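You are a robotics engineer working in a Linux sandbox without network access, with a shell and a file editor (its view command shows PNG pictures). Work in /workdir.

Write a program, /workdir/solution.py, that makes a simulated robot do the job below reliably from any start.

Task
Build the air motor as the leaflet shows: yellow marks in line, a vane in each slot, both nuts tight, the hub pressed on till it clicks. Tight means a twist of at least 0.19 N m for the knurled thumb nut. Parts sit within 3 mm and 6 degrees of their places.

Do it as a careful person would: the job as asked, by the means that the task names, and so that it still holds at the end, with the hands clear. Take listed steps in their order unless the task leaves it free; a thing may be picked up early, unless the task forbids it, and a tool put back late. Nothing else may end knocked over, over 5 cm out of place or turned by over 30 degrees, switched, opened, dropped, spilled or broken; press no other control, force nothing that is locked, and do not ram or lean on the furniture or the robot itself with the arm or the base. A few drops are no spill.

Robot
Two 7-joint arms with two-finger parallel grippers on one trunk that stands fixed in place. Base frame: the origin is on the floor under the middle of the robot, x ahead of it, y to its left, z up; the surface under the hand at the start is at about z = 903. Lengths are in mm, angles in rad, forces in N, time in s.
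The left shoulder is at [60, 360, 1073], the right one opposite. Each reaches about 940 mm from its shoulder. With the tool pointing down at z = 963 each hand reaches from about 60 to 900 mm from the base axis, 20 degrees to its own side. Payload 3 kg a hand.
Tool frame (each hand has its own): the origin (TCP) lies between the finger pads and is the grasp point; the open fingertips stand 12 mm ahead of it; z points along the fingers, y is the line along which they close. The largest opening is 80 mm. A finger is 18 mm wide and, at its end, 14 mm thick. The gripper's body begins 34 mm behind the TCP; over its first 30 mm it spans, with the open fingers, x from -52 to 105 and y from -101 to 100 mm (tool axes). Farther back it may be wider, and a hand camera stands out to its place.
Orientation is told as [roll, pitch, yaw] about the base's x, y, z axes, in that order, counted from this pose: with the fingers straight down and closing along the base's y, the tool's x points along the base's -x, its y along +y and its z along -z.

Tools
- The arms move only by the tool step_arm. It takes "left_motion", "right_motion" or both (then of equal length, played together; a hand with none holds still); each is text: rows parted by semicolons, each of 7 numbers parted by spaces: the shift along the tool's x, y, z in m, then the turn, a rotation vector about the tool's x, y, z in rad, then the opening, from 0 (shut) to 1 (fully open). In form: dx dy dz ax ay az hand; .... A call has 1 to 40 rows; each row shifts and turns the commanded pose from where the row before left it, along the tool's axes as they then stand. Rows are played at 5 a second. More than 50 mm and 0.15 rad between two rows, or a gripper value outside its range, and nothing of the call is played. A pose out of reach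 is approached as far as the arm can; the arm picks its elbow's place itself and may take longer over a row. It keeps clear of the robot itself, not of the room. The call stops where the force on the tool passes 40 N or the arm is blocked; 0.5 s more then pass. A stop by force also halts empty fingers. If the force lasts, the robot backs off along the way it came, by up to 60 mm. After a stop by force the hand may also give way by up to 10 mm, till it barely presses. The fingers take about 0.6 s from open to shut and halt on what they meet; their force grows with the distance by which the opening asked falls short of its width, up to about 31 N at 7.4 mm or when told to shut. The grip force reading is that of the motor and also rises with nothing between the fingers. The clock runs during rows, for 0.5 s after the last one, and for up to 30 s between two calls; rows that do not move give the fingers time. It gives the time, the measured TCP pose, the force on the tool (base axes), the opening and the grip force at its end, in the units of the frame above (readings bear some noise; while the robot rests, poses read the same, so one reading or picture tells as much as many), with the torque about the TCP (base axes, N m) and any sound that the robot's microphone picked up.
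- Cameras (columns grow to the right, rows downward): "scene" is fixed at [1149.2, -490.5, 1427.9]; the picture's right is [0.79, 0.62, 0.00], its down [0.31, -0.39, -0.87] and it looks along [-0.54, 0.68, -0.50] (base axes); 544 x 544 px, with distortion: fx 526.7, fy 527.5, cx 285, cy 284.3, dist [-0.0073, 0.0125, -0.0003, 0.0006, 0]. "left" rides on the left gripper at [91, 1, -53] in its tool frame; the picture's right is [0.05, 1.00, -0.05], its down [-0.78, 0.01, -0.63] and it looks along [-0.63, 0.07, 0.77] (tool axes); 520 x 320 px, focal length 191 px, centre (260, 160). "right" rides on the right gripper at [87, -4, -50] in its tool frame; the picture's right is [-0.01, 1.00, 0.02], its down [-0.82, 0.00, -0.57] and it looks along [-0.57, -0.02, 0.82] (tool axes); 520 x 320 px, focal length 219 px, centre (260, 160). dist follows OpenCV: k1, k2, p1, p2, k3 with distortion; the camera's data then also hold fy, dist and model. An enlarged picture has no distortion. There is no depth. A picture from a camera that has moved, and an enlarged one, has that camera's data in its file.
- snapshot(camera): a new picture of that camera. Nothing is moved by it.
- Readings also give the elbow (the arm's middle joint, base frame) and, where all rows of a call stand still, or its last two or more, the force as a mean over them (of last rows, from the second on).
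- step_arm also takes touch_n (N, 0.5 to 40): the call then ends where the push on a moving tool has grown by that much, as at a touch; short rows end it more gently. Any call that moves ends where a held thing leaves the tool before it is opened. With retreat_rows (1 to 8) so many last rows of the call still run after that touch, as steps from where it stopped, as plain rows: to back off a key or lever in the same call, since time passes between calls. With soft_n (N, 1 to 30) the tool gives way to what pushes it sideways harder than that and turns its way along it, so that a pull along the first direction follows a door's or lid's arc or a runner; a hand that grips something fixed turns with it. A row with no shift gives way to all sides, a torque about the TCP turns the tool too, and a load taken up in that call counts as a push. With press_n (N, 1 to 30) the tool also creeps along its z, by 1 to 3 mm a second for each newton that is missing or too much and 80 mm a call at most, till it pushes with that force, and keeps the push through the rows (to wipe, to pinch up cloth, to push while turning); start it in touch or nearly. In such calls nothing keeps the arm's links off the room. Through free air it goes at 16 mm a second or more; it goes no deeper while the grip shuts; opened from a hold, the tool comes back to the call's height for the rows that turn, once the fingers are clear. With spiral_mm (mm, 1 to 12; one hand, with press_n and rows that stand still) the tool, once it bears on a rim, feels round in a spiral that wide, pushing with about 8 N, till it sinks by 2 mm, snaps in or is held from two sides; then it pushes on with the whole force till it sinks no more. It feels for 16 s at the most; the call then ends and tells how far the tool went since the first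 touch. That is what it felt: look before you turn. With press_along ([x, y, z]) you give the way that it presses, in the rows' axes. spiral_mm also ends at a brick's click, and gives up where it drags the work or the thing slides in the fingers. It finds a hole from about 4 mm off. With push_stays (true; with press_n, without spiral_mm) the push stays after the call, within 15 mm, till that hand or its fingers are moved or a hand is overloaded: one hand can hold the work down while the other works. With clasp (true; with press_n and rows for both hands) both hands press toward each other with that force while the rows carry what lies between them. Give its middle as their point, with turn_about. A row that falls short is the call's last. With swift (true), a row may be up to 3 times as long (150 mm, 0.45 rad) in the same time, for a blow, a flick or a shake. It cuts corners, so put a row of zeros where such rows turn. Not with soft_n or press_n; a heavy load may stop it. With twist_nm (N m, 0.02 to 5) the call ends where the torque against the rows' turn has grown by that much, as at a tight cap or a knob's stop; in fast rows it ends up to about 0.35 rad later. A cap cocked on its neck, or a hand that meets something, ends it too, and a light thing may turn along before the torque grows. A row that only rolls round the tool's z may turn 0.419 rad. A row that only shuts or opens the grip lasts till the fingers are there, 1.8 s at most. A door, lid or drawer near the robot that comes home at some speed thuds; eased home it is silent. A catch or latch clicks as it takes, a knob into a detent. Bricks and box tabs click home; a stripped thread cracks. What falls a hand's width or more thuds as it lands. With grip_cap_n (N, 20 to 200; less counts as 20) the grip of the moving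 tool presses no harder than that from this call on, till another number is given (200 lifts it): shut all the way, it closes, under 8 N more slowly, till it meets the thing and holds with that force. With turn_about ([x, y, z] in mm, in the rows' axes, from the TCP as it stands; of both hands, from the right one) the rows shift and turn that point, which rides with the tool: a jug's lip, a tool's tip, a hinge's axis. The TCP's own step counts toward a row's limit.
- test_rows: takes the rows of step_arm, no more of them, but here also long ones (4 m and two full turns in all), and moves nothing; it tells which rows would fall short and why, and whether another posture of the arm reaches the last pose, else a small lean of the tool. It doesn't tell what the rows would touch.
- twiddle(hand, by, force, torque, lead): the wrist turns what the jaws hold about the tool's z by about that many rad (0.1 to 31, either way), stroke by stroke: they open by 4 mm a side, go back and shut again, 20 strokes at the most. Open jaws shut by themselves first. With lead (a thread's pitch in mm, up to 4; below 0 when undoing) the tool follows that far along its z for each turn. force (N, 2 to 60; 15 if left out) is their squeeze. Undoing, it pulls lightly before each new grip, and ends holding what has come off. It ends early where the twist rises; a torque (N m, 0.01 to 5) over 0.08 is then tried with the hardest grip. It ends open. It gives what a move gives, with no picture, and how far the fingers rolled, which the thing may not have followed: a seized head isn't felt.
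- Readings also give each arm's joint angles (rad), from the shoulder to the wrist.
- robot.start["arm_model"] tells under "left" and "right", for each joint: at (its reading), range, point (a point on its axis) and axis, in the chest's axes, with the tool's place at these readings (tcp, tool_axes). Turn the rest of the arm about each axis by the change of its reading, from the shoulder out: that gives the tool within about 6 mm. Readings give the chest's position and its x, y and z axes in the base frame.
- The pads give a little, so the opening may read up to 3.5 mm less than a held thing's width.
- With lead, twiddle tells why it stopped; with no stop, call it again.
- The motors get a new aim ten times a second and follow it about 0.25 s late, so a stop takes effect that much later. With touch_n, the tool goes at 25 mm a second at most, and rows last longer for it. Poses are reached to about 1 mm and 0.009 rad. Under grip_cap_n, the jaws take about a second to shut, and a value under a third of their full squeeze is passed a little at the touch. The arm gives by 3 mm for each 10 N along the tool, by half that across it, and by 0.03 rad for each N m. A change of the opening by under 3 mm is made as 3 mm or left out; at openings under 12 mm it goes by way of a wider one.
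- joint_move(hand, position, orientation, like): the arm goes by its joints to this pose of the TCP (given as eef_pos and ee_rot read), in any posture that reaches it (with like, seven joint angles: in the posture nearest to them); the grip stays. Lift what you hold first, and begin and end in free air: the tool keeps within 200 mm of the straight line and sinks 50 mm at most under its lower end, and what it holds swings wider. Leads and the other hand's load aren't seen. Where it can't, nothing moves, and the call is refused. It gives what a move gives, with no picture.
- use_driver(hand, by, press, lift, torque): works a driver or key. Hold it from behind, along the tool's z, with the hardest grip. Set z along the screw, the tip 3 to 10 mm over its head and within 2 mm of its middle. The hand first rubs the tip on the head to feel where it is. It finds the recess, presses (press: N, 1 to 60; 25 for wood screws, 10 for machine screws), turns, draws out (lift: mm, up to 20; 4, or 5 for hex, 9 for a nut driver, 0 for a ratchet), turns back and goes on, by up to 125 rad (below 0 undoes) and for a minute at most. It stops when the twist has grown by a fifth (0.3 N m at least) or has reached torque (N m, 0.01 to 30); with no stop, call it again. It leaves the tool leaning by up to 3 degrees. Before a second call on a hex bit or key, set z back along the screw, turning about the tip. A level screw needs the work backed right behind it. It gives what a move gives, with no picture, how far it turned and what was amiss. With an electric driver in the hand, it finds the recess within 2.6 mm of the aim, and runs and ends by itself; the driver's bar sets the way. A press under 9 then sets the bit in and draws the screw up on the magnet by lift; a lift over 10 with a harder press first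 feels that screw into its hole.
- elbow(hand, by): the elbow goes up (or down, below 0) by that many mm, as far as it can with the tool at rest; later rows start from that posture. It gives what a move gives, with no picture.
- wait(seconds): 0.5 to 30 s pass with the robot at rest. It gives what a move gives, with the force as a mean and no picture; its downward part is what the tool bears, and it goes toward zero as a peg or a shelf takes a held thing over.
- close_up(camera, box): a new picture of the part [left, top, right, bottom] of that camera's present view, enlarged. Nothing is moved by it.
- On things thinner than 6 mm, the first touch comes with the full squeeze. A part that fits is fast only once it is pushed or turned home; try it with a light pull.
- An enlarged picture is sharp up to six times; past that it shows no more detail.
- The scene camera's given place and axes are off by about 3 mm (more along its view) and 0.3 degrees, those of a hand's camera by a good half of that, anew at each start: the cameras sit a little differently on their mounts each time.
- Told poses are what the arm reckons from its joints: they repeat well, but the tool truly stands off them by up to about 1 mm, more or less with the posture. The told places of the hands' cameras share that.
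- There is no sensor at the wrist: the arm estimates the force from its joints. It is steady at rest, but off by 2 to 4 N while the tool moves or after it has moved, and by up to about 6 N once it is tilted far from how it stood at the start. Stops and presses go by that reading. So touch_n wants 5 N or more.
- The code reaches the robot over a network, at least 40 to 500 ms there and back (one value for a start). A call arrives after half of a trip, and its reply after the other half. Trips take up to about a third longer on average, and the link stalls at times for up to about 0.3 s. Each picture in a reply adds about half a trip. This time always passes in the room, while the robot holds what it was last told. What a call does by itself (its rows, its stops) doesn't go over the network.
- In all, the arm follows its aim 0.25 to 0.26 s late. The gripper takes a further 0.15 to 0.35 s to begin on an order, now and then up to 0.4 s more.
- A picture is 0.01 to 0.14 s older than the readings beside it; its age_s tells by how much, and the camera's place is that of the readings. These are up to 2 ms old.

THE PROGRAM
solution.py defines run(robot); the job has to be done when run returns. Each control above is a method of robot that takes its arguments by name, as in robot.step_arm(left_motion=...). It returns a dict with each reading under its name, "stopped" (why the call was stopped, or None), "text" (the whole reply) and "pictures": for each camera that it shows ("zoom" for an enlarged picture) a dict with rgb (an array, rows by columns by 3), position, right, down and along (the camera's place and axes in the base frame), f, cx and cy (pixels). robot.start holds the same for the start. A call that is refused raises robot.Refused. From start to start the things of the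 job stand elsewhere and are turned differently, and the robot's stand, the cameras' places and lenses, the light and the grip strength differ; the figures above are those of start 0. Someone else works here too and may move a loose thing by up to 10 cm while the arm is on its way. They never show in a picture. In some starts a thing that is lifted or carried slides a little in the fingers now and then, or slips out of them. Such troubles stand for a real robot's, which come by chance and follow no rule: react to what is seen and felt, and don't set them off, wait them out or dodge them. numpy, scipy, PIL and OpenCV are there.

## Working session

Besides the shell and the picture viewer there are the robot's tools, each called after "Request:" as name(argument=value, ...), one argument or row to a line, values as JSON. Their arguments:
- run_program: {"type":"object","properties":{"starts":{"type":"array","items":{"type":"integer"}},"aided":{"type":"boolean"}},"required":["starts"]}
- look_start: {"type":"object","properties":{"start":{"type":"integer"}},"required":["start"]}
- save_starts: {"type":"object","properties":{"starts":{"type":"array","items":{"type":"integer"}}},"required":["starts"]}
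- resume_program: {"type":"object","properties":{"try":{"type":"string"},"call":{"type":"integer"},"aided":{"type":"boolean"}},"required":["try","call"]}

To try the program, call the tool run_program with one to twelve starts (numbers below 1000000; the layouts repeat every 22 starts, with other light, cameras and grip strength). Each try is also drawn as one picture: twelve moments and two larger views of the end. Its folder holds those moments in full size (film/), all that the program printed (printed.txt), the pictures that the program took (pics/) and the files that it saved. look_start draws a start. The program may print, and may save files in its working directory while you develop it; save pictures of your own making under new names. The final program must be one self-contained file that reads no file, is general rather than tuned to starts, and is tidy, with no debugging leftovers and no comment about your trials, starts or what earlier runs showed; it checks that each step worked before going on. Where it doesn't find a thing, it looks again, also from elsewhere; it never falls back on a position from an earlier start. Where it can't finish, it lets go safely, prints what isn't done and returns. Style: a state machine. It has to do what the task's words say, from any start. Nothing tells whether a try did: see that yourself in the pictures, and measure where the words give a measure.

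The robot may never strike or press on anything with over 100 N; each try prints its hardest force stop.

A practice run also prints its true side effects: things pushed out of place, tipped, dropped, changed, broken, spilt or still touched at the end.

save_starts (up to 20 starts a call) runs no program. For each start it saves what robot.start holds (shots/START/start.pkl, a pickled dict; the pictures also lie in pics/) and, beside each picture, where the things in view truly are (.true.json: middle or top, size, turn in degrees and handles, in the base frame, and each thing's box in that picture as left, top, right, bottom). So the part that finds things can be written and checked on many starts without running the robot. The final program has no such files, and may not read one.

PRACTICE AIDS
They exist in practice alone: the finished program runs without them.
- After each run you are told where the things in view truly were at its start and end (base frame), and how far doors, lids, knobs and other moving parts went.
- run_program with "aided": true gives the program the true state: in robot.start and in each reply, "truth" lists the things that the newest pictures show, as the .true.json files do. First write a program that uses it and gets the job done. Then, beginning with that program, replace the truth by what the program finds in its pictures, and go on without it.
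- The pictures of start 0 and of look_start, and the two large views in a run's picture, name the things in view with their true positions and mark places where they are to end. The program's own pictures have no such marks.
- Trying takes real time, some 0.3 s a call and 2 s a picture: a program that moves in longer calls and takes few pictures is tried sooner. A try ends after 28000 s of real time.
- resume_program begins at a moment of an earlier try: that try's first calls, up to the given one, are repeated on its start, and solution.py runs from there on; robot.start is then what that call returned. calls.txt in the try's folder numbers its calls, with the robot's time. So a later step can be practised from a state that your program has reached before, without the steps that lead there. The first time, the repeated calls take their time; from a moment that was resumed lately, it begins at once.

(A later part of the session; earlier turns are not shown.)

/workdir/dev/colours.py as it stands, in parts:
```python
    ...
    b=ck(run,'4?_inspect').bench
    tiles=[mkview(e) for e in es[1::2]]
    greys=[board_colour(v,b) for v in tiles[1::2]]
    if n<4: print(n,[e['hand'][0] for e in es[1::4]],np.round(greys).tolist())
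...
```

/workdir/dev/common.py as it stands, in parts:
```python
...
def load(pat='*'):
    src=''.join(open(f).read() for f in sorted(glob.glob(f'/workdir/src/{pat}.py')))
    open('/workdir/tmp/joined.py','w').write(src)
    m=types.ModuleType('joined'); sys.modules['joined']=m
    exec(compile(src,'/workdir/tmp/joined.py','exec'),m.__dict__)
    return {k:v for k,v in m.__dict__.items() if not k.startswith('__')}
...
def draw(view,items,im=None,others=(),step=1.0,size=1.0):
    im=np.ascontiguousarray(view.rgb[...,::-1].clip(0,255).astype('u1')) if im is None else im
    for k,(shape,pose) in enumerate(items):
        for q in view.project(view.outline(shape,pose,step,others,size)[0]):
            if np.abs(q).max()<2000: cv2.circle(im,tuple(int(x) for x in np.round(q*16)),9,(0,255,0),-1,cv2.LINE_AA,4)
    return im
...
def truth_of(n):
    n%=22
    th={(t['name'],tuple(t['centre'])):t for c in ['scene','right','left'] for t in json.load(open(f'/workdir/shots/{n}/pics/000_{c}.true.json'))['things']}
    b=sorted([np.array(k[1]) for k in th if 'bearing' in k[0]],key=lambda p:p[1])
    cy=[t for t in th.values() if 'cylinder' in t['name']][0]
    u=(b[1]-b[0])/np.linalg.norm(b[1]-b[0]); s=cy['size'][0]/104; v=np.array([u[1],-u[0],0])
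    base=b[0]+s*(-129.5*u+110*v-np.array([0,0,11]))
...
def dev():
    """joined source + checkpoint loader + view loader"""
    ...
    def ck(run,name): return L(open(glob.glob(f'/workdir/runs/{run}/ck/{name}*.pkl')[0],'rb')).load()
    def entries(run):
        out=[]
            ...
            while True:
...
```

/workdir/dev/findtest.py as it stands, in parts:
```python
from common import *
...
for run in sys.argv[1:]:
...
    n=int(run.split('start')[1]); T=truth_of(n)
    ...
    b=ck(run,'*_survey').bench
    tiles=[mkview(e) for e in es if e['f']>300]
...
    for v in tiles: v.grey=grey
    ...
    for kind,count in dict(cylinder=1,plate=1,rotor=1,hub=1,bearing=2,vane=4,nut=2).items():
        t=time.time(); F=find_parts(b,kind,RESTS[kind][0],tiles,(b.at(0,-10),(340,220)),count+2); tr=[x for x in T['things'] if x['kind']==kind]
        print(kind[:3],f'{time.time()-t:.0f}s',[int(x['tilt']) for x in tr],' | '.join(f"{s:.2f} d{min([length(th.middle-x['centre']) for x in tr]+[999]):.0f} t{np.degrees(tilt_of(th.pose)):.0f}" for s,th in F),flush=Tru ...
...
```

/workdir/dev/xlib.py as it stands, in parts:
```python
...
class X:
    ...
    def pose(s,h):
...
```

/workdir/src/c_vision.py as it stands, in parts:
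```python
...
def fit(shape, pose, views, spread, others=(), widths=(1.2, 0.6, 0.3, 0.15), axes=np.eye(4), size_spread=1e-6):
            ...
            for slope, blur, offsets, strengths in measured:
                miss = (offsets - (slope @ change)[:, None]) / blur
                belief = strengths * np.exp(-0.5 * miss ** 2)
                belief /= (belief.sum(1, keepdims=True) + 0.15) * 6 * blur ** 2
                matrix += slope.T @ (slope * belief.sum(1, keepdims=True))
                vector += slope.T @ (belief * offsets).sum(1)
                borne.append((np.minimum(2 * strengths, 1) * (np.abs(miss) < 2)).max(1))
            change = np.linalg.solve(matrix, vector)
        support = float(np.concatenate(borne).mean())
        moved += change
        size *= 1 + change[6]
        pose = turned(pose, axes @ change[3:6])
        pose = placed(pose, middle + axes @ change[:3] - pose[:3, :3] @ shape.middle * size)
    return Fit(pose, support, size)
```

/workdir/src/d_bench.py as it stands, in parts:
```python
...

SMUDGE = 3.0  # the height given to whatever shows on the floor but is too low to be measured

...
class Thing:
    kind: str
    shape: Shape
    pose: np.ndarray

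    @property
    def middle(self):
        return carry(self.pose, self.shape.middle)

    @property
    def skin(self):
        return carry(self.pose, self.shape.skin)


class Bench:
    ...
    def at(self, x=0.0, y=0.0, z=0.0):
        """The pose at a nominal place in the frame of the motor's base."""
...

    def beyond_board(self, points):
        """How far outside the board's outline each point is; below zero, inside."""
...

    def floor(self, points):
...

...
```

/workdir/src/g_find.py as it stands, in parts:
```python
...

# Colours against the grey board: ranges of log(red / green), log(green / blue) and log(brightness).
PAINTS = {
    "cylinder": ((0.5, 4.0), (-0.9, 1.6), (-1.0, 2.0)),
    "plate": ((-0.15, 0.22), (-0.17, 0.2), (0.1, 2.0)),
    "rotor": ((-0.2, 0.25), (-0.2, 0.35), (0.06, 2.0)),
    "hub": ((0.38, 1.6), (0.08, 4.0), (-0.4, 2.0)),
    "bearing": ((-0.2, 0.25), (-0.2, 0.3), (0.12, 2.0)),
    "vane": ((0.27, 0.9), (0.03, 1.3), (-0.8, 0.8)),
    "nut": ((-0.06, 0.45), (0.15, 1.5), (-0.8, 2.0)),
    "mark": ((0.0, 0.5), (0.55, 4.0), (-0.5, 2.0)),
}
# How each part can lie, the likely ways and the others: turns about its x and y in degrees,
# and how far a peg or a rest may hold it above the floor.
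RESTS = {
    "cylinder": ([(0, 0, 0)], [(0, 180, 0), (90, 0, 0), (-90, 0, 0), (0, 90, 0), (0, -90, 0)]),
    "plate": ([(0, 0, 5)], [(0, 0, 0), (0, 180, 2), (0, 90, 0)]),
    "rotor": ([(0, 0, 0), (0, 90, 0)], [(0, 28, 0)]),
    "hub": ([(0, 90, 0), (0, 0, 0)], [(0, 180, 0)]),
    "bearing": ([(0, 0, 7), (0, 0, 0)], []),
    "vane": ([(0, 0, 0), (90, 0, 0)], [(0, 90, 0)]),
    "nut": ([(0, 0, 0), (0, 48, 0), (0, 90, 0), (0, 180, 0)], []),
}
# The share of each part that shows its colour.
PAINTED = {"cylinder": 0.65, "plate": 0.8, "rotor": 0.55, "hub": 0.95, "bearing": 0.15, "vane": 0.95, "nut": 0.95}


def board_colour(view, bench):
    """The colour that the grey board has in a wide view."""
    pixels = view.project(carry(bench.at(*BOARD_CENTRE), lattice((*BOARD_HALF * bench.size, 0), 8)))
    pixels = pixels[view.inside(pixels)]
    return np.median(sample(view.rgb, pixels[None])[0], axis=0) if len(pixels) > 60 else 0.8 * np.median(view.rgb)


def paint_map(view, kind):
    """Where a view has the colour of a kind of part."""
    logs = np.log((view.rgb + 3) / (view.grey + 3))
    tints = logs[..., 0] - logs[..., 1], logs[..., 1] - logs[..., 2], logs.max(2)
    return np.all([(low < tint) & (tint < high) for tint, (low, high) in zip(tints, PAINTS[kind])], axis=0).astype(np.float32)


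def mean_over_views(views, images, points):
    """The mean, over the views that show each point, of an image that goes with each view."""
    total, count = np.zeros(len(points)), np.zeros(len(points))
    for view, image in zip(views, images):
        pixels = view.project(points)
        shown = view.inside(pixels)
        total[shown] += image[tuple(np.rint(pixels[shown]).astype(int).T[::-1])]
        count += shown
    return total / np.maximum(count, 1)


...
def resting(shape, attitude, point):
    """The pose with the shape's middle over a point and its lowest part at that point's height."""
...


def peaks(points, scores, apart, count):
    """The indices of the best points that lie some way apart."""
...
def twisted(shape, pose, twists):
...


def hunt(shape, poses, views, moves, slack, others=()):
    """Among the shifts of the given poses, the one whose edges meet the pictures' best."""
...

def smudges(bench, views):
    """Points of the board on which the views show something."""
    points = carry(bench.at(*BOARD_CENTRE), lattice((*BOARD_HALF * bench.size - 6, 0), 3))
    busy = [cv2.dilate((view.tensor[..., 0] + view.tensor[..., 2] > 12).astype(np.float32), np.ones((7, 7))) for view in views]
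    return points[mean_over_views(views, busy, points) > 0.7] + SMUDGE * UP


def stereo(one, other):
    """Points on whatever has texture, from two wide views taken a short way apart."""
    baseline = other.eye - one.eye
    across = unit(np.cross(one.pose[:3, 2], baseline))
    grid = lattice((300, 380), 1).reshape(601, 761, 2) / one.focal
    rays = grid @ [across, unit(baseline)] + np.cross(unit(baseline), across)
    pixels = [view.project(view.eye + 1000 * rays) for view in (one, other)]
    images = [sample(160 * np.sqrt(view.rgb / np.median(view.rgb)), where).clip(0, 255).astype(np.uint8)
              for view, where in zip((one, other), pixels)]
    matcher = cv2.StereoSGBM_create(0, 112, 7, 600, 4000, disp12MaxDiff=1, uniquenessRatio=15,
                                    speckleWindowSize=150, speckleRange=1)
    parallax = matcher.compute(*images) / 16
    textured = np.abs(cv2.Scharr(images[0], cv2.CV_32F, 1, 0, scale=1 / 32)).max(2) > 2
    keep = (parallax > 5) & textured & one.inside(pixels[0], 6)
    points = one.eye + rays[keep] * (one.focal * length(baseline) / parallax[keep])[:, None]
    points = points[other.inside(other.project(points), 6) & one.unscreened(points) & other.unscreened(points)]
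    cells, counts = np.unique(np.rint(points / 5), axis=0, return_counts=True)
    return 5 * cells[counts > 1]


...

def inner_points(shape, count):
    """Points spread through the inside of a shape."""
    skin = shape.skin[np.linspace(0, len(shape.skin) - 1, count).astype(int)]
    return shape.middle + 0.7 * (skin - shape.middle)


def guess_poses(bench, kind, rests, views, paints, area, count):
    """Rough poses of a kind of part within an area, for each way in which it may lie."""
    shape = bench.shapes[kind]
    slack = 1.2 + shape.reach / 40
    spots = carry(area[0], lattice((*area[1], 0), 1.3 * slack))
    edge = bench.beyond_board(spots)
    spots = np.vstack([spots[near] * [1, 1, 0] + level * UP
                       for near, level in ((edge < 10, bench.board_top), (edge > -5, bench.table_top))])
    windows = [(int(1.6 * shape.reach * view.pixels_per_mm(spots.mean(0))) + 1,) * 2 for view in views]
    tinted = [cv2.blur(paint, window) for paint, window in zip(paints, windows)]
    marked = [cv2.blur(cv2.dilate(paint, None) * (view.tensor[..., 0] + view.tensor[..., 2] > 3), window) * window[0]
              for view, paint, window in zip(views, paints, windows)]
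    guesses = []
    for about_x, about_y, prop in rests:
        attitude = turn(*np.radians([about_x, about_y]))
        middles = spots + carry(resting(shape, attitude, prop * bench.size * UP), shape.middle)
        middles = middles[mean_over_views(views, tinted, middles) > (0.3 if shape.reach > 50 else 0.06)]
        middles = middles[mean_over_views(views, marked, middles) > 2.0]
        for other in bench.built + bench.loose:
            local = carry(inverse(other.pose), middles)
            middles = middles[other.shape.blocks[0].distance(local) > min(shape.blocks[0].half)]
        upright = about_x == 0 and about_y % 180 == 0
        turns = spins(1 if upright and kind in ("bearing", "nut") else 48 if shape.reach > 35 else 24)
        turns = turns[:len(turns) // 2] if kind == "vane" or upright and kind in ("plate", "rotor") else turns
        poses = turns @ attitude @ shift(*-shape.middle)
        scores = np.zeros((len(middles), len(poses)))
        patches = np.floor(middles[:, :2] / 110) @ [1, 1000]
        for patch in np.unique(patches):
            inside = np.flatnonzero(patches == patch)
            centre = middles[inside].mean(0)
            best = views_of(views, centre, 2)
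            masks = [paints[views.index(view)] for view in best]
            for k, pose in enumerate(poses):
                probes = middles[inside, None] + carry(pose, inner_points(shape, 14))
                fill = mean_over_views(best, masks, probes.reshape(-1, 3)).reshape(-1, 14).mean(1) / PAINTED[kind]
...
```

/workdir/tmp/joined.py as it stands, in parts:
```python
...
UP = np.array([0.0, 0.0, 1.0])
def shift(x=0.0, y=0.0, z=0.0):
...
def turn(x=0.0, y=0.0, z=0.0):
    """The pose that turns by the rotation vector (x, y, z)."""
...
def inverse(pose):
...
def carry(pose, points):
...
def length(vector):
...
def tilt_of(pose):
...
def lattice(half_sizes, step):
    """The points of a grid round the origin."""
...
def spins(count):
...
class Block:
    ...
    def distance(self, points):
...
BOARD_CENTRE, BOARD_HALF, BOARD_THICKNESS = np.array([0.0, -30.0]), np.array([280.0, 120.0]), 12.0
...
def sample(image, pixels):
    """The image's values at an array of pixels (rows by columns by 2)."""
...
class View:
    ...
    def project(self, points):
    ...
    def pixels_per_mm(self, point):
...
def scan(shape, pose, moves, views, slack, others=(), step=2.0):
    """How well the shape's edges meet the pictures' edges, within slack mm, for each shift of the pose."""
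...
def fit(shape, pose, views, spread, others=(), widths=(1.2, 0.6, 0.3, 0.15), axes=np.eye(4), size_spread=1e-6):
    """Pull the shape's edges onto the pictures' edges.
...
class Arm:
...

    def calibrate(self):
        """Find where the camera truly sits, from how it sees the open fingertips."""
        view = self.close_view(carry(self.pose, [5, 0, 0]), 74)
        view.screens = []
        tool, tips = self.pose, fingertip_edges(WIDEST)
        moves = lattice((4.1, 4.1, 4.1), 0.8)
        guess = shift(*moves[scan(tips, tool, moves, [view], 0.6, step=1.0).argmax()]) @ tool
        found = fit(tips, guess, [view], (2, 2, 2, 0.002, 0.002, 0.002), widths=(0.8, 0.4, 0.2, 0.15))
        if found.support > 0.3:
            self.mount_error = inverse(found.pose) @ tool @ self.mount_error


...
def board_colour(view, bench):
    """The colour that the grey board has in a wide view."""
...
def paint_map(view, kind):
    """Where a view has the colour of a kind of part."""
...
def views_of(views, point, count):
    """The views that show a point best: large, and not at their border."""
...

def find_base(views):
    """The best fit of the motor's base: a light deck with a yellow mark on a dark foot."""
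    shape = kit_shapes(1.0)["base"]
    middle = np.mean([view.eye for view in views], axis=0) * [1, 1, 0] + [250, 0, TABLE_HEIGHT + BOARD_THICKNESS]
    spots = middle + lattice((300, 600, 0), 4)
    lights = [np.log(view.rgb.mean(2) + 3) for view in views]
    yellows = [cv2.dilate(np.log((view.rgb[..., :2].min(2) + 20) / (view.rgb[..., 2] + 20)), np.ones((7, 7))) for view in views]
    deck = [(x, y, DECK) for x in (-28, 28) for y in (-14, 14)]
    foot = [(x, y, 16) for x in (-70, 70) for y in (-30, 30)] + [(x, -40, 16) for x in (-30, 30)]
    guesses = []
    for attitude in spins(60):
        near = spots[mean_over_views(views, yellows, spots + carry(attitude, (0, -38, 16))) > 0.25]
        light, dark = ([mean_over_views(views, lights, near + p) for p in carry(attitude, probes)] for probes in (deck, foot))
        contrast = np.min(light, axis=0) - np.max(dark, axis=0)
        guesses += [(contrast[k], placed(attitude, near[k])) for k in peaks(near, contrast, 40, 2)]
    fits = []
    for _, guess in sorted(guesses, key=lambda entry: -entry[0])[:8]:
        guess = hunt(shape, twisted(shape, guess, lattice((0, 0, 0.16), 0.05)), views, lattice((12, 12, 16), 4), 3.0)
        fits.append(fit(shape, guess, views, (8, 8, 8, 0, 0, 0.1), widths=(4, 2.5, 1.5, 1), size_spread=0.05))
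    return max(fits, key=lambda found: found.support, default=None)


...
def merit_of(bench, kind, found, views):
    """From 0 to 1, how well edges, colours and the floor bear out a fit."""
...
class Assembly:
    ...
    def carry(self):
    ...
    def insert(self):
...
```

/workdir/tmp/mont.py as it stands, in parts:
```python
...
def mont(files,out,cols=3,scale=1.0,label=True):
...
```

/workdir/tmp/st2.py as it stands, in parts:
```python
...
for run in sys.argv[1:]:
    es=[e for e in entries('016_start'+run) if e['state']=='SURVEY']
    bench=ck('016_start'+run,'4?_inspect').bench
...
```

View /workdir/tmp/m.png

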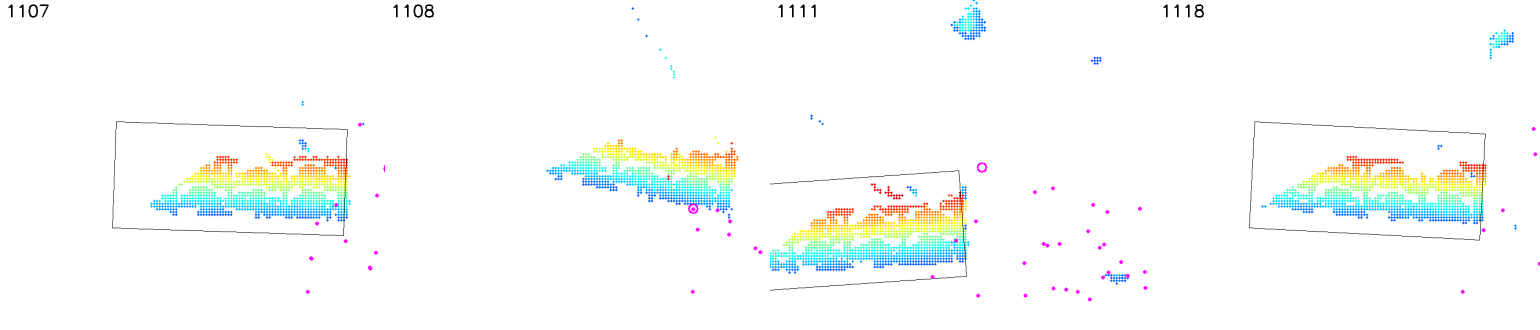

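```bash
cd /workdir
python3 - <<'EOF'
p='/workdir/dev/findtest.py'; s=open(p).read()
s=s.replace("'016_start'","'019_start'").replace("[:20]","[:30]").replace("for e in es[1::2]]","for e in es if e['f']>300]").replace("board_colour(v,b) for v in tiles[1::2]","board_colour(v,b)*np.ones(3) for v in tiles[::3]").replace("(350,220)","(340,220)")
open(p,'w').write(s)
EOF
(python3 dev/findtest.py 1100 1102 1104 1105 1107 1108 > tmp/f1.txt 2>&1 &  python3 dev/findtest.py 1111 1112 1116 1117 1118 1121 > tmp/f2.txt 2>&1; wait); cat tmp/f1.txt tmp/f2.txt | grep -v "^bea\|^pla"
```

```text
== 019_start1100 [94.4  85.03 88.35]
cyl 1s [0] 0.87 d2 t0
rot 8s [90] 0.43 d6 t89 | 0.36 d243 t1 | 0.35 d376 t92
hub 2s [90] 0.55 d2 t85 | 0.22 d318 t95 | 0.21 d398 t97
van 2s [0, 0, 0, 0] 0.76 d1 t1 | 0.61 d2 t1 | 0.53 d3 t0 | 0.53 d1 t1 | 0.39 d221 t9 | 0.29 d174 t90
nut 8s [0, 0] 0.62 d2 t2 | 0.57 d2 t6 | 0.42 d130 t24 | 0.42 d42 t96
== 019_start1102 [86.15 84.89 83.16]
cyl 1s [0] 0.87 d1 t1
rot 7s [90] 0.48 d412 t90 | 0.42 d368 t90 | 0.33 d410 t5
hub 2s [90] 0.60 d0 t88 | 0.33 d536 t88 | 0.32 d638 t98
van 5s [0, 0, 0, 0] 0.71 d6 t0 | 0.71 d5 t0 | 0.67 d3 t1 | 0.48 d175 t90 | 0.48 d179 t90 | 0.47 d176 t90
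nut 8s [0, 0] 0.64 d1 t2 | 0.56 d1 t4 | 0.42 d284 t167 | 0.37 d80 t97
== 019_start1104 [105.9   99.47  96.23]
cyl 1s [0] 0.79 d2 t2
rot 7s [0] 0.45 d544 t91 | 0.40 d524 t94 | 0.38 d530 t5
hub 2s [90] 0.49 d3 t83 | 0.32 d451 t90 | 0.24 d438 t90
van 2s [0, 0, 0, 0] 0.69 d2 t0 | 0.69 d2 t1 | 0.57 d3 t1 | 0.42 d6 t1 | 0.29 d216 t87 | 0.14 d100 t6
nut 8s [0, 90] 0.45 d288 t48 | 0.45 d135 t99 | 0.35 d4 t92 | 0.34 d273 t47
== 019_start1105 [81.57 81.06 79.41]
cyl 1s [19] 0.61 d2 t19
rot 13s [0] 0.68 d1 t0 | 0.34 d503 t90 | 0.34 d526 t92
hub 2s [90] 0.49 d2 t89 | 0.37 d374 t77 | 0.35 d386 t86
van 2s [0, 0, 0, 0] 0.79 d1 t1 | 0.77 d1 t0 | 0.71 d1 t0 | 0.65 d1 t0 | 0.52 d48 t6 | 0.41 d316 t4
nut 8s [0, 48] 0.73 d1 t3 | 0.50 d2 t48 | 0.40 d543 t91 | 0.39 d204 t79
== 019_start1107 [74.68 79.42 77.03]
cyl 1s [0] 0.86 d1 t0
rot 7s [0] 0.70 d1 t0 | 0.53 d185 t89 | 0.42 d198 t89
hub 2s [90] 0.53 d1 t88 | 0.04 d321 t10 | 0.03 d319 t88
van 4s [0, 0, 0, 0] 0.65 d1 t0 | 0.63 d1 t0 | 0.56 d1 t1 | 0.54 d216 t90 | 0.54 d216 t89 | 0.43 d238 t90
nut 7s [0, 90] 0.57 d365 t51 | 0.51 d440 t89 | 0.47 d1 t3 | 0.44 d201 t175
== 019_start1108 [74.47 69.71 67.2 ]
cyl 2s [0] 0.79 d2 t0
rot 9s [0] 0.67 d1 t0 | 0.48 d100 t93 | 0.48 d154 t89
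hub 1s [90] 0.54 d1 t91 | 0.09 d15 t5 | 0.03 d15 t2
van 2s [0, 0, 0, 0] 0.73 d0 t0 | 0.64 d1 t0 | 0.62 d2 t2 | 0.55 d2 t3 | 0.34 d270 t3 | 0.30 d340 t88
nut 8s [90, 0] 0.54 d1 t3 | 0.47 d284 t84 | 0.40 d189 t97 | 0.39 d139 t171
== 019_start1111 [90.11 96.36 97.63]
cyl 1s [0] 0.88 d1 t1
rot 7s [0] 0.69 d2 t1 | 0.36 d298 t93 | 0.35 d324 t4
hub 1s [90] 0.55 d1 t89 | 0.22 d12 t93 | 0.05 d351 t92
van 2s [0, 0, 0, 0] 0.73 d1 t0 | 0.67 d3 t1 | 0.55 d2 t1 | 0.52 d2 t4 | 0.33 d170 t2 | 0.21 d181 t89
nut 8s [90, 0] 0.67 d1 t2 | 0.42 d2 t85 | 0.39 d191 t94 | 0.34 d235 t78
== 019_start1112 [86.58 83.38 85.67]
cyl 1s [0] 0.95 d1 t0
rot 8s [0] 0.49 d1 t0 | 0.31 d292 t89 | 0.30 d311 t96
hub 2s [90] 0.40 d4 t92 | 0.07 d145 t9 | 0.07 d212 t9
van 2s [0, 0, 0, 0] 0.76 d1 t0 | 0.73 d1 t0 | 0.72 d1 t0 | 0.66 d1 t0 | 0.30 d216 t87 | 0.25 d206 t88
nut 9s [0, 48] 0.69 d1 t50 | 0.67 d1 t2 | 0.53 d225 t49 | 0.46 d235 t54
== 019_start1116 [90.4  90.98 98.6 ]
cyl 1s [0] 0.90 d1 t0
rot 8s [90] 0.24 d264 t4 | 0.24 d378 t90 | 0.23 d276 t91
hub 2s [90] 0.44 d7 t88 | 0.13 d23 t85 | 0.09 d7 t4
van 4s [0, 0, 0, 0] 0.81 d2 t0 | 0.71 d1 t0 | 0.70 d1 t0 | 0.63 d1 t1 | 0.52 d315 t3 | 0.44 d257 t88
nut 7s [0, 0] 0.57 d1 t4 | 0.53 d4 t30 | 0.47 d441 t87 | 0.38 d241 t175
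== 019_start1117 [85.67 84.22 84.06]
cyl 1s [0] 0.93 d1 t0
rot 7s [0] 0.66 d1 t0 | 0.36 d140 t88 | 0.30 d103 t98
hub 2s [90] 0.57 d1 t83 | 0.12 d334 t84 | 0.09 d476 t92
van 2s [0, 0, 0, 0] 0.79 d2 t0 | 0.73 d1 t1 | 0.66 d1 t2 | 0.66 d2 t2 | 0.29 d239 t4 | 0.25 d97 t6
nut 8s [0, 48] 0.58 d1 t2 | 0.55 d1 t48 | 0.54 d44 t98 | 0.51 d447 t89
== 019_start1118 [63.73 57.61 57.58]
cyl 2s [0] 0.78 d2 t0
rot 9s [0] 0.72 d1 t0 | 0.14 d29 t95 | 0.11 d310 t1
hub 2s [90] 0.51 d1 t90 | 0.08 d293 t94
van 4s [0, 0, 0, 0] 0.69 d0 t1 | 0.68 d0 t1 | 0.68 d2 t0 | 0.57 d1 t0 | 0.48 d312 t3 | 0.43 d205 t90
nut 8s [26, 0] 0.58 d1 t4 | 0.56 d3 t24 | 0.44 d212 t26 | 0.40 d75 t95
== 019_start1121 [90.98 89.46 79.71]
cyl 1s [0] 0.91 d1 t0
rot 11s [0] 0.34 d362 t6 | 0.26 d363 t93 | 0.25 d443 t94
hub 2s [90] 0.52 d1 t92 | 0.16 d17 t1 | 0.04 d524 t90
van 2s [0, 0, 0, 0] 0.78 d1 t0 | 0.75 d1 t3 | 0.72 d1 t0 | 0.71 d1 t1 | 0.35 d270 t5 | 0.32 d292 t85
nut 9s [0, 0] 0.58 d2 t1 | 0.48 d3 t3 | 0.37 d263 t169 | 0.34 d97 t98
```

```bash
cd /workdir && cat > tmp/crops.py <<'EOF'
import sys; sys.path.insert(0,'/workdir/dev')
from common import *
globals().update(dev())
ims=[]
for a in sys.argv[1:]:
    n,kind,i=a.split(':'); run=f'019_start{n}'; b=ck(run,'*_end').bench
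    tiles=[mkview(e) for e in entries(run) if e['state']=='SURVEY' and e['f']>300]
    grey=np.median([board_colour(v,b)*np.ones(3) for v in tiles[::3]],axis=0)
    th=[t for t in b.loose if t.kind==kind][int(i)]
    vs=views_of(tiles,th.middle,2)
    for v in vs:
        v.grey=grey; c=v.project(th.middle); r=th.shape.reach*v.pixels_per_mm(th.middle)*1.4
        g=c+lattice((95,95),1).reshape(191,191,2)[...,::-1]*r/95
        ims+=[sample(v.rgb,g)[...,::-1].clip(0,255).astype('u1'),np.dstack([sample(paint_map(v,kind),g)*255]*3).astype('u1')]
    f=fit(th.shape,th.pose,vs,(3,3,3,.1,.1,.2),widths=(2,1.2,.6,.3)); print(a,f.support,merit_of(b,kind,f,vs))
mont(ims,'tmp/m.png',8,1)
EOF
python3 tmp/crops.py 1102:rotor:0 1104:rotor:0 1116:rotor:0 1121:rotor:0 1107:nut:1 1108:nut:0 1100:rotor:0 1104:nut:1
```

```text
1102:rotor:0 0.47278852835032875 0.24928849676653694
1104:rotor:0 0.606932562455097 0.1710446312373455
1116:rotor:0 0.5078733652457404 0.3508943250788752
1121:rotor:0 0.6798888328590306 0.17306261200048054
1107:nut:1 0.25277318812867133 0.25277318812867133
1108:nut:0 0.3172590109489905 0.3172590109489905
1100:rotor:0 0.3687143162383926 0.3217870396262335
1104:nut:1 0.27819941084317745 0.22701895198928954
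```

View /workdir/tmp/m.png

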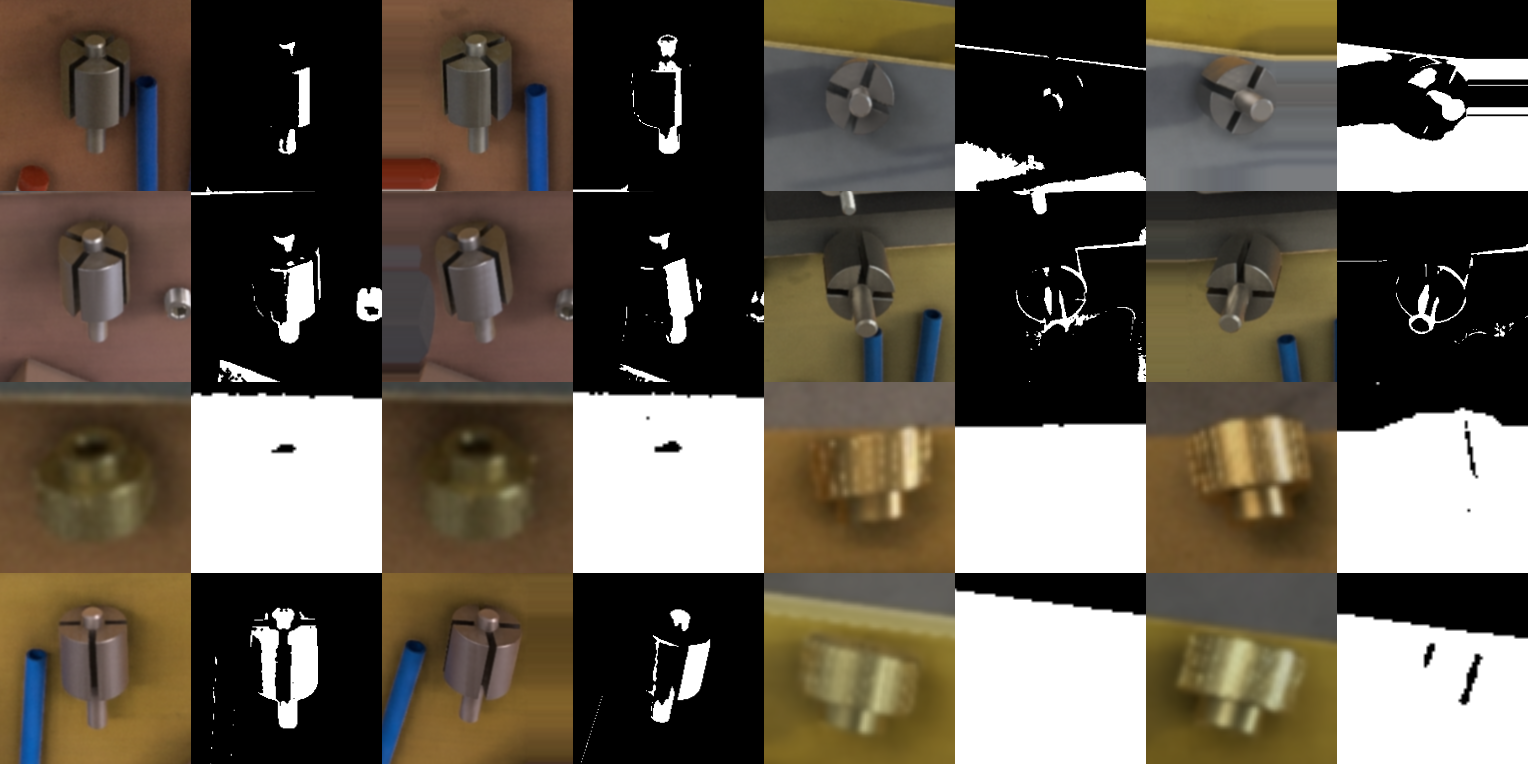

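```bash
cd /workdir && for n in runs/019_*; do grep "calibrate\|fit.*find_base" $n/log.txt | sed 's/  fit[0-9]* //; s/calibrate//; s/find_base//; s/\[\]//; s/ r\[.*at\[.*tilt [0-9.]*//' | tr '\n' '|'; echo ${n#runs/019_start}; done; python3 - <<'EOF'
import sys; sys.path.insert(0,'/workdir/dev')
from common import *
globals().update(dev())
for r in sorted(glob.glob('runs/019_*')):
    b=ck(r[5:],'*_survey').bench; T=truth_of(int(r[-4:])); print(r[-4:],b.base.pose[:3,3]-T['base'],round(b.size-T['s'],3),end=' ; ')
EOF
```

```text
  sup 0.77 d[-0.34  0.09  0.31]|  sup 0.78 d[ 0.08 -0.28  0.16]| ['base'] sup 0.80 d[ 0.29  0.47 -1.08] size 1.0037|1100
  sup 0.81 d[-0.19  0.38  0.06]|  sup 0.77 d[ 0.29  0.21 -0.34]| ['base'] sup 0.70 d[ 0.27  0.67 -0.71] size 1.0029|1102
  sup 0.81 d[-0.48 -0.13  0.26]|  sup 0.84 d[ 0.34 -0.31 -0.06]| ['base'] sup 0.83 d[ 0.13  0.02 -1.34] size 1.0102|1104
  sup 0.81 d[ 0.14  0.3  -0.01]|  sup 0.80 d[ 0.32 -0.22 -0.28]| ['base'] sup 0.80 d[-0.01 -0.5  -0.03] size 1.0072|1105
  sup 0.81 d[0.18 0.15 0.01]|  sup 0.76 d[-0.   -0.07  0.14]| ['base'] sup 0.64 d[-0.43 -0.57  1.05] size 1.0040|1107
  sup 0.72 d[ 0.42  0.33 -0.16]|  sup 0.75 d[-0.21 -0.04  0.43]| ['base'] sup 0.75 d[ 0.43  0.29 -1.22] size 1.0069|1108
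  sup 0.85 d[-0.18 -0.39  0.15]|  sup 0.77 d[ 0.1   0.17 -0.38]| ['base'] sup 0.76 d[-0.47  0.24 -0.04] size 1.0043|1111
  sup 0.83 d[ 0.06  0.07 -0.05]|  sup 0.75 d[ 0.2  -0.04 -0.2 ]| ['base'] sup 0.79 d[ 0.52  0.28 -1.27] size 1.0020|1112
  sup 0.82 d[-0.07 -0.39 -0.31]|  sup 0.79 d[ 0.01 -0.33  0.33]| ['base'] sup 0.82 d[ 0.58 -0.46 -0.13] size 0.9996|1116
  sup 0.78 d[-0.05  0.05 -0.3 ]|  sup 0.77 d[ 0.25  0.28 -0.11]| ['base'] sup 0.76 d[-0.69 -0.62  0.57] size 0.9987|1117
  sup 0.85 d[ 0.29 -0.05 -0.02]|  sup 0.78 d[ 0.35 -0.37 -0.27]| ['base'] sup 0.67 d[ 0.14  0.27 -0.3 ] size 1.0080|1118
  sup 0.80 d[ 0.16 -0.23 -0.08]|  sup 0.76 d[-0.18  0.41 -0.24]| ['base'] sup 0.75 d[ 1.92  0.96 -3.7 ] size 1.0145|1121
1100 [-0.76  0.5   0.23] -0.003 ; 1102 [ 1.44 -1.27 -1.12] 0.005 ; 1104 [ 2.45  1.27 -1.55] 0.011 ; 1105 [ 0.29 -0.28 -0.08] 0.003 ; 1107 [ 0.26 -1.   -0.11] 0.004 ; 1108 [-1.38 -1.4  -0.81] 0.005 ; 1111 [ 0.24  0.   -0.63] 0.002 ; 1112 [ 0.88 -0.09 -0.29] 0.001 ; 1116 [ 0.15 -1.25  0.84] 0.003 ; 1117 [ 0.36  0.19 -0.03] -0.001 ; 1118 [-1.13 -1.13 -0.96] 0.003 ; 1121 [ 0.4   0.76 -0.76] 0.004 ; 
```

```bash
cd /workdir && python3 - <<'EOF'
p='src/g_find.py'; s=open(p).read()
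a=s.index('# Colours against the grey board'); b=s.index('def mean_over_views')
s=s[:a]+'''# Colours against the grey board: ranges of log(red / green), log(green / blue) and log(brightness).
PAINTS = {
    "cylinder": ((0.5, 4.0), (-0.9, 1.6), (-1.2, 2.0)),
    "plate": ((-0.15, 0.22), (-0.17, 0.25), (-0.3, 2.0)),
    "bearing": ((-0.2, 0.25), (-0.2, 0.5), (-3.0, 2.0)),
    "hub": ((0.38, 1.6), (0.08, 4.0), (-0.6, 2.0)),
    "vane": ((0.27, 0.9), (0.03, 1.3), (-1.0, 0.8)),
    "rotor": ((-0.2, 0.25), (-0.2, 0.4), (-3.0, 2.0)),
    "nut": ((-0.06, 0.45), (0.15, 1.5), (-1.2, 2.0)),
    "mark": ((-0.1, 0.55), (0.5, 4.0), (-0.5, 2.0)),
}
# How each part can lie, the likely ways and the others: turns about its x and y in degrees,
# and how far a peg or a rest may hold it above the floor.
RESTS = {
    "cylinder": ([(0, 0, 0)], [(0, 180, 0), (90, 0, 0), (-90, 0, 0), (0, 90, 0), (0, -90, 0)]),
    "plate": ([(0, 0, 5)], [(0, 0, 0), (0, 180, 2), (90, 0, 0)]),
    "bearing": ([(0, 0, 7), (0, 0, 0)], [(0, 90, 0)]),
    "hub": ([(0, 90, 0), (0, 0, 0)], [(0, 180, 0)]),
    "vane": ([(0, 0, 0)], [(90, 0, 0), (0, 90, 0)]),
    "rotor": ([(0, 0, 0), (0, 90, 0)], [(0, 28, 0)]),
    "nut": ([(0, 0, 0), (0, 48, 0), (0, 90, 0)], [(0, 180, 0)]),
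}


def board_colour(bench, views):
    """The colour that the grey board has in enlarged pictures."""
    points = carry(bench.at(*BOARD_CENTRE), lattice((*BOARD_HALF * bench.size, 0), 8))
    shown = [(view, view.project(points)) for view in views]
    return np.median(np.vstack([sample(view.rgb, pixels[None])[0, view.inside(pixels)] for view, pixels in shown]), axis=0)


def paint_map(bench, view, paint):
    """Where a view has one of the colours."""
    logs = np.log((view.rgb + 3) / (bench.grey + 3))
    tints = logs[..., 0] - logs[..., 1], logs[..., 1] - logs[..., 2], logs.max(2)
    return np.all([(low < tint) & (tint < high) for tint, (low, high) in zip(tints, PAINTS[paint])], axis=0).astype(np.float32)


def busy_map(view, radius):
    """Where a view shows edges, or has no room between them for a disc of that many pixels."""
    smooth = (view.tensor[..., 0] + view.tensor[..., 2] < 2.5).astype(np.uint8)
    cramped = (cv2.distanceTransform(smooth, cv2.DIST_L2, 5) < radius).astype(np.uint8)
    return cv2.distanceTransform(cramped, cv2.DIST_L2, 5) >= radius


'''+s[b:]
a=s.index('def smudges('); b=s.index('def stereo(')
s=s[:a]+s[b:]
a=s.index('def inner_points(')
s=s[:a]+'''def inner_points(shape, count):
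    """Points spread a little way inside a shape's surface."""
    skin = shape.skin[np.linspace(0, len(shape.skin) - 1, count).astype(int)]
    return shape.middle + 0.8 * (skin - shape.middle)


class Finder:
    """Looks for one kind of part in a set of views."""

    def __init__(self, bench, kind, views, centre, without=None):
        self.bench, self.kind, self.shape, self.views = bench, kind, bench.shapes[kind], views
        self.others = [(thing.shape, thing.pose) for thing in bench.built + bench.loose
                       if thing is not without and thing.merit > SURE]
        self.masks = {view: paint_map(bench, view, kind) * busy_map(view, 0.6 * self.shape.reach * view.pixels_per_mm(centre))
                      for view in views}

    def fill(self, views, points):
        """The share of each row of points at which the views show something of the right colour."""
        share = mean_over_views(views, [self.masks[view] for view in views], points.reshape(-1, 3))
        return np.minimum(share.reshape(points.shape[:-1]).mean(-1) / (0.7 if self.kind == "cylinder" else 0.9), 1)

    def guesses(self, spots, attitude, count):
        """Rough poses, with their scores, in which the part would rest on one of the spots."""
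        shape = self.shape
        middles = spots + carry(resting(shape, attitude, np.zeros(3)), shape.middle)
        window = (int(shape.reach * self.views[0].pixels_per_mm(spots.mean(0))) + 1,) * 2
        middles = middles[mean_over_views(self.views, [cv2.blur(self.masks[view], window) for view in self.views], middles) > 0.15]
        for other, pose in self.others:
            middles = middles[other.blocks[0].distance(carry(inverse(pose), middles)) > 0.5 * min(shape.blocks[0].half)]
        upright = abs(attitude[2, 2]) > 0.99
        turns = spins(1 if upright and self.kind in ("bearing", "nut") else 48 if shape.reach > 35 else 24)
        turns = turns[:len(turns) // 2] if upright and self.kind in ("plate", "rotor", "vane") else turns
        poses = turns @ attitude @ shift(*-shape.middle)
        scores = np.zeros((len(middles), len(poses)))
        patches = np.rint((middles - spots.mean(0))[:, :2] / 70) @ [1, 1000]
        for patch in np.unique(patches):
            inside = np.flatnonzero(patches == patch)
            centre = middles[inside].mean(0)
            views = views_of(self.views, centre, 2)
            for k, pose in enumerate(poses):
                fill = self.fill(views, middles[inside, None] + carry(pose, inner_points(shape, 16)))
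                filled = inside[fill > 0.65]
                if len(filled):
                    edges = scan(shape, shift(*centre) @ pose, middles[filled] - centre, views, 1.2 + shape.reach / 40,
                                 step=2.0 if shape.reach < 35 else 5.0)
                    scores[filled, k] = edges * fill[fill > 0.65]
        return [(scores[k].max(), shift(*middles[k]) @ poses[scores[k].argmax()])
                for k in peaks(middles, scores.max(1), 0.5 * shape.reach, count)]

    def rate(self, guess):
        """The thing that fits best near a pose. Its merit tells how well edges, colours and the floor bear it out."""
        bench, kind, shape = self.bench, self.kind, self.shape
        views = views_of(self.views, carry(guess, shape.middle), 3)
        found = fit(shape, guess, views, (3, 3, 3, 0.15, 0.15, 0.2), self.others, widths=(2.0, 1.2, 0.6, 0.3))
        if kind in ("rotor", "hub"):
            twists = np.radians(np.arange(0, 120, 7.5))[:, None] * found.pose[:3, 2]
            guess = hunt(shape, twisted(shape, found.pose, twists), views, lattice((2, 2, 2), 1), 1.0)
            found = fit(shape, guess, views, (2, 2, 2, 0.1, 0.1, 0.1), self.others, widths=(1.5, 0.8, 0.4, 0.3))
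        thing = Thing(kind, shape, found.pose)
        if kind in ("vane", "bearing") and found.pose[2, 2] < 0:
            thing.pose = found.pose @ shift(z=shape.height) @ turn(x=np.pi)
        sunk = np.percentile(bench.floor(thing.skin) - thing.skin[:, 2], 98)
        thing.merit = found.support * self.fill(views, carry(thing.pose, inner_points(shape, 100))) * np.clip(1.2 - 0.1 * sunk, 0.3, 1)
        if kind == "cylinder":
            mark = carry(thing.pose, (lattice((2, 1, 0), 1) + (0, -25.8, 39.7)) * bench.size)
            thing.merit *= 0.6 + 0.4 * mean_over_views(views, [paint_map(bench, view, "mark") for view in views], mark).mean()
        return thing

    def find(self, rests, area, count, poses=()):
        """Up to count things within an area or near the given poses, the best first."""
        bench, shape = self.bench, self.shape
        spots = carry(area[0], lattice((*area[1], 0), 1.5 + shape.reach / 30))
        edge = bench.beyond_board(spots)
        spots = np.vstack([spots[near] * [1, 1, 0] + level * UP
                           for near, level in ((edge < 10, bench.board_top), (edge > -5, bench.table_top))])
        guesses = [guess for about_x, about_y, prop in rests
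                   for guess in self.guesses(spots + prop * bench.size * UP, turn(*np.radians([about_x, about_y])), 2 * count)]
        guesses = [*poses, *(pose for _, pose in sorted(guesses, key=lambda entry: -entry[0])[:3 * count + 3])]
        if self.kind == "cylinder":
            guesses = [guess @ spin for guess in guesses for spin in spins(2)]
        things = [self.rate(guess) for guess in guesses]
        merits, middles = np.array([thing.merit for thing in things]), np.array([thing.middle for thing in things])
        return [things[k] for k in peaks(middles, merits, 0.6 * shape.reach, count)]
'''
open(p,'w').write(s)
p='src/d_bench.py'; s=open(p).read()
s=s.replace('''    pose: np.ndarray

    @property
    def middle''','''    pose: np.ndarray
    merit: float = 1.0

    @property
    def middle''')
s=s.replace('''SMUDGE = 3.0 ''','''SURE = 0.6  # the merit from which a find is taken to be real
SMUDGE = 3.0 ''')
open(p,'w').write(s)
EOF
cat > dev/findtest.py <<'EOF'
from common import *
globals().update(dev()); cv2.setNumThreads(1)
for run in sys.argv[1:]:
    run=run if '_' in run else '019_start'+run
    n=int(run.split('start')[1]); T=truth_of(n)
    b=ck(run,'*_survey').bench
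    tiles=[mkview(e) for e in [e for e in entries(run) if e['state']=='SURVEY'][:30] if e['f']>300]
    b.grey=board_colour(b,tiles); out=[]
    for kind in RESTS:
        t=time.time(); tr=[x for x in T['things'] if x['kind']==kind]
        F=Finder(b,kind,tiles,b.base.middle).find(RESTS[kind][0],(b.at(0,-10),(340,220)),len(tr)+(2 if kind in('cylinder','plate') else 8))
        d=[min(length(th.middle-x['centre']) for x in tr) for th in F]
        true=[(i,th) for i,th in enumerate(F) if d[i]<9]; false=[th.merit for i,th in enumerate(F) if d[i]>=9]
        out.append(f"{kind[:3]}{time.time()-t:.0f}s "+' '.join(f"{th.merit*100:.0f}"+(f"#{i+1}" if i>=len(tr) else '') for i,th in true)+' MISS'*(len(tr)-len(true))+f"/{max(false+[0])*100:.0f}")
        b.loose+=F[:len(tr)]
    print(n,' | '.join(out),flush=True)
EOF
cat > dev/par.sh <<'EOF'
#!/bin/bash
# par.sh script args... : split args over 2 cores
s=$1; shift; a=(); b=(); i=0; for x in "$@"; do if ((i%2)); then b+=($x); else a+=($x); fi; ((i++)); done
cd /workdir; python3 $s "${a[@]}" > tmp/f1.txt 2>&1 & python3 $s "${b[@]}" > tmp/f2.txt 2>&1; wait; cat tmp/f1.txt tmp/f2.txt
EOF
chmod +x dev/par.sh; dev/par.sh dev/findtest.py 1100 1102 1104 1105 1107 1108 1111 1112 1116 1117 1118 1121
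```

```text
1100 cyl1s 90/10 | pla4s 84/32 | bea2s 87 82 39#4/48 | hub5s 63 8#7/28 | van1s 74 60 55 55/39 | rot13s 56/47 | nut7s 63 57/50
1104 cyl2s  MISS/24 | pla4s  MISS/46 | bea3s 78 77/41 | hub5s 55/30 | van1s 69 69 55 41/21 | rot14s 67/44 | nut6s 66 31#9/43
1107 cyl2s 87/12 | pla4s  MISS/53 | bea2s 82 79/40 | hub3s 64/7 | van2s 66 64 56 36#5/37 | rot13s 70/49 | nut6s 48 25#8/64
1111 cyl1s 88/12 | pla3s 83/31 | bea2s 82 81/48 | hub2s 62/23 | van1s 69 64 57 55/37 | rot12s 70/36 | nut6s 69 41#3/43
1116 cyl2s 90/7 | pla3s 87/37 | bea3s 77 73/31 | hub4s 59/56 | van2s 81 71 70 63/43 | rot15s 72/49 | nut6s 66 56/43
1118 cyl2s 74/10 | pla3s 91/32 | bea2s 82 78/30 | hub4s 59/5 | van2s 77 69 67 57/45 | rot11s 73/28 | nut6s 57 55 35#6/49
1102 cyl2s 88/11 | pla3s 85/42 | bea2s 86 86/43 | hub4s 66/42 | van2s 72 71 69 45/28 | rot12s 67/50 | nut5s 66 54/51
1105 cyl2s 61/14 | pla4s 92/31 | bea3s 83 66/43 | hub5s 58/37 | van1s 79 77 71 63/48 | rot17s 69/42 | nut6s 74 50#5/55
1108 cyl2s 78/9 | pla3s 91/54 | bea2s 74 70/40 | hub2s 67/15 | van2s 74 63 62 57/27 | rot12s 65/47 | nut6s 51 35#8/49
1112 cyl2s 95/10 | pla3s 89/36 | bea2s 85 78/42 | hub5s 53/17 | van1s 76 73 67 47/24 | rot13s 71/32 | nut7s 70 67/53
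1117 cyl2s 93/8 | pla3s 91/31 | bea2s 86 86/37 | hub5s 67/30 | van2s 79 73 65 21#7/33 | rot12s 67/42 | nut6s 60 52#3 31#8/56
1121 cyl2s 91/13 | pla3s 78/21 | bea2s 86 81/41 | hub4s 67#2/92 | van1s 78 72 72 71/52 | rot16s 68/48 | nut7s 62 49#3/51
```

```bash
cd /workdir && python3 - <<'EOF'
p='src/g_find.py'; s=open(p).read()
s=s.replace("smooth = (view.tensor[..., 0] + view.tensor[..., 2] < 2.5).astype(np.uint8)","smooth = np.pad((view.tensor[1:-1, 1:-1, ::2].sum(2) < 2.5).astype(np.uint8), 1)")
open(p,'w').write(s)
p='src/c_vision.py'; s=open(p).read()
s=s.replace("support = float(np.concatenate(borne).mean())","support = float(sum(map(np.sum, borne)) / max(sum(map(len, borne)), 50))")
open(p,'w').write(s)
EOF
cat > dev/closetest.py <<'EOF'
from common import *
globals().update(dev()); cv2.setNumThreads(1)
KINDS=os.environ.get('KINDS','cylinder bearing hub vane rotor nut').split(); ims=[]
for run in sys.argv[1:]:
    run='019_start'+run; n=int(run.split('start')[1]); T=truth_of(n)
    b=ck(run,'*_end').bench; E=entries(run)
    b.grey=board_colour(b,[mkview(e) for e in E if e['state']=='SURVEY' and e['f']>300][::2])
    true=b.loose; res={}
    for kind,p,call in pickle.load(open(f'runs/{run}/leads.pkl','rb')):
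        if kind not in KINDS: continue
        vs=[mkview(e) for e in E if e['n']<=call][-2:] if 0 else [mkview(e) for e in [e for e in E if e['n']<=call][-2:]]
        b.loose=[t for t in true if t.kind in('cylinder','plate') and t.kind!=kind]
        for t in b.loose: t.merit=1
        tr=[x for x in T['things'] if x['kind']==kind and length(p-x['centre'])<8]
        t=time.time(); F=Finder(b,kind,vs,p).find(sum(RESTS[kind],[]),(shift(*p),(10,10)),1)
        m=F[0].merit if F else 0
        r=res.setdefault(kind,[[],[],0]); r[2]=max(r[2],time.time()-t)
        if tr:
            bad=not F or length(F[0].middle-tr[0]['centre'])>4.5 or abs(np.degrees(tilt_of(F[0].pose))-tr[0]['tilt'])>4
            r[0].append(f'{m*100:.0f}'+(f"(d{length(F[0].middle-tr[0]['centre']):.0f} t{np.degrees(tilt_of(F[0].pose)):.0f}/{tr[0]['tilt']:.0f})" if bad and F else ''))
        else: r[1].append(f'{m*100:.0f}')
        if F and (tr and (bad or m<.55) or not tr and m>.5): ims+=[draw(v,[(F[0].shape,F[0].pose)])[20:300,110:410] for v in vs]
    print(n,' | '.join(f"{k[:3]}{res[k][2]:.0f}s {' '.join(res[k][0])}/{' '.join(res[k][1])}" for k in KINDS if k in res),flush=True)
if ims: mont(ims[:24],f'tmp/c{sys.argv[1]}.png',6,.85)
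EOF
dev/par.sh dev/closetest.py 1100 1102 1104 1105 1107 1108 1111 1112 1116 1117 1118 1121
```

```text
1100 cyl1s 88/ | bea0s 97 98/48 | hub1s 82/ | van0s 88 85 87 83/33 | rot1s 71/35 0 | nut0s 76 78/53 38
1104 cyl1s 80/ | bea0s 95 98/47 | hub1s 83/ | van0s 82 89 86 91/ | rot1s 75/25 0 | nut0s 75 75/28 28 26
1107 bea0s 98 97/50 | hub1s 70/ | van0s 90 92 88 90/23 21 0 | rot1s 82/12 | nut0s 49(d3 t102/90) 77/3 56
1111 cyl1s 84/ | bea0s 96 95/48 | hub1s 79/ | van0s 89 86 89 90/46 41 | rot1s 80/25 | nut0s 58 75/25 58
1116 cyl1s 88/ | bea0s 98 98/ | hub1s 79/ | van0s 91 86 89 86/0 | rot1s 80/ | nut0s 77 67/45
1118 cyl1s 90/ | bea0s 97 99/ | hub1s 86/ | van0s 92 89 85 79/0 0 | rot1s 77/ | nut0s 73 76/51 58
1102 cyl1s 82/ | bea0s 95 98/0 48 | hub1s 84/0 | van0s 92 88 93 87/0 0 34 | rot1s 73/27 0 | nut0s 73 72/0 59
1105 cyl1s 93(d1 t161/19)/ | bea0s 97 97/52 | hub1s 82/37 28 | van0s 88 89 85 74/ | rot1s 74/12 14 | nut0s 70 82/0 55
1108 cyl1s 74/ | bea0s 94 92/ | hub1s 79/ | van0s 88 87 52 76/ | rot1s 76/ | nut0s 62 67/49 48
1112 cyl1s 88/ | bea0s 98 98/ | hub1s 83/ | van0s 88 84 92 90/32 | rot1s 77/ | nut0s 62 86/14 0
1117 cyl1s 87/ | bea0s 96 98/46 | hub1s 85/0 | van0s 90 47(d3 t5/0) 85 76/36 | rot1s 74/ | nut0s 82 84/50
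1121 cyl1s 66/ | bea0s 97 99/46 | hub1s 78/ | van0s 85 93 90 75/17 16 | rot1s 61/16 | nut0s 82 68/47
```

```bash
cd /workdir && python3 -c "
import cv2,numpy as np
cv2.imwrite('tmp/m.png',np.vstack([cv2.imread(f'tmp/c{n}.png') for n in (1100,1102)]))"
```

```text
(no output)
```

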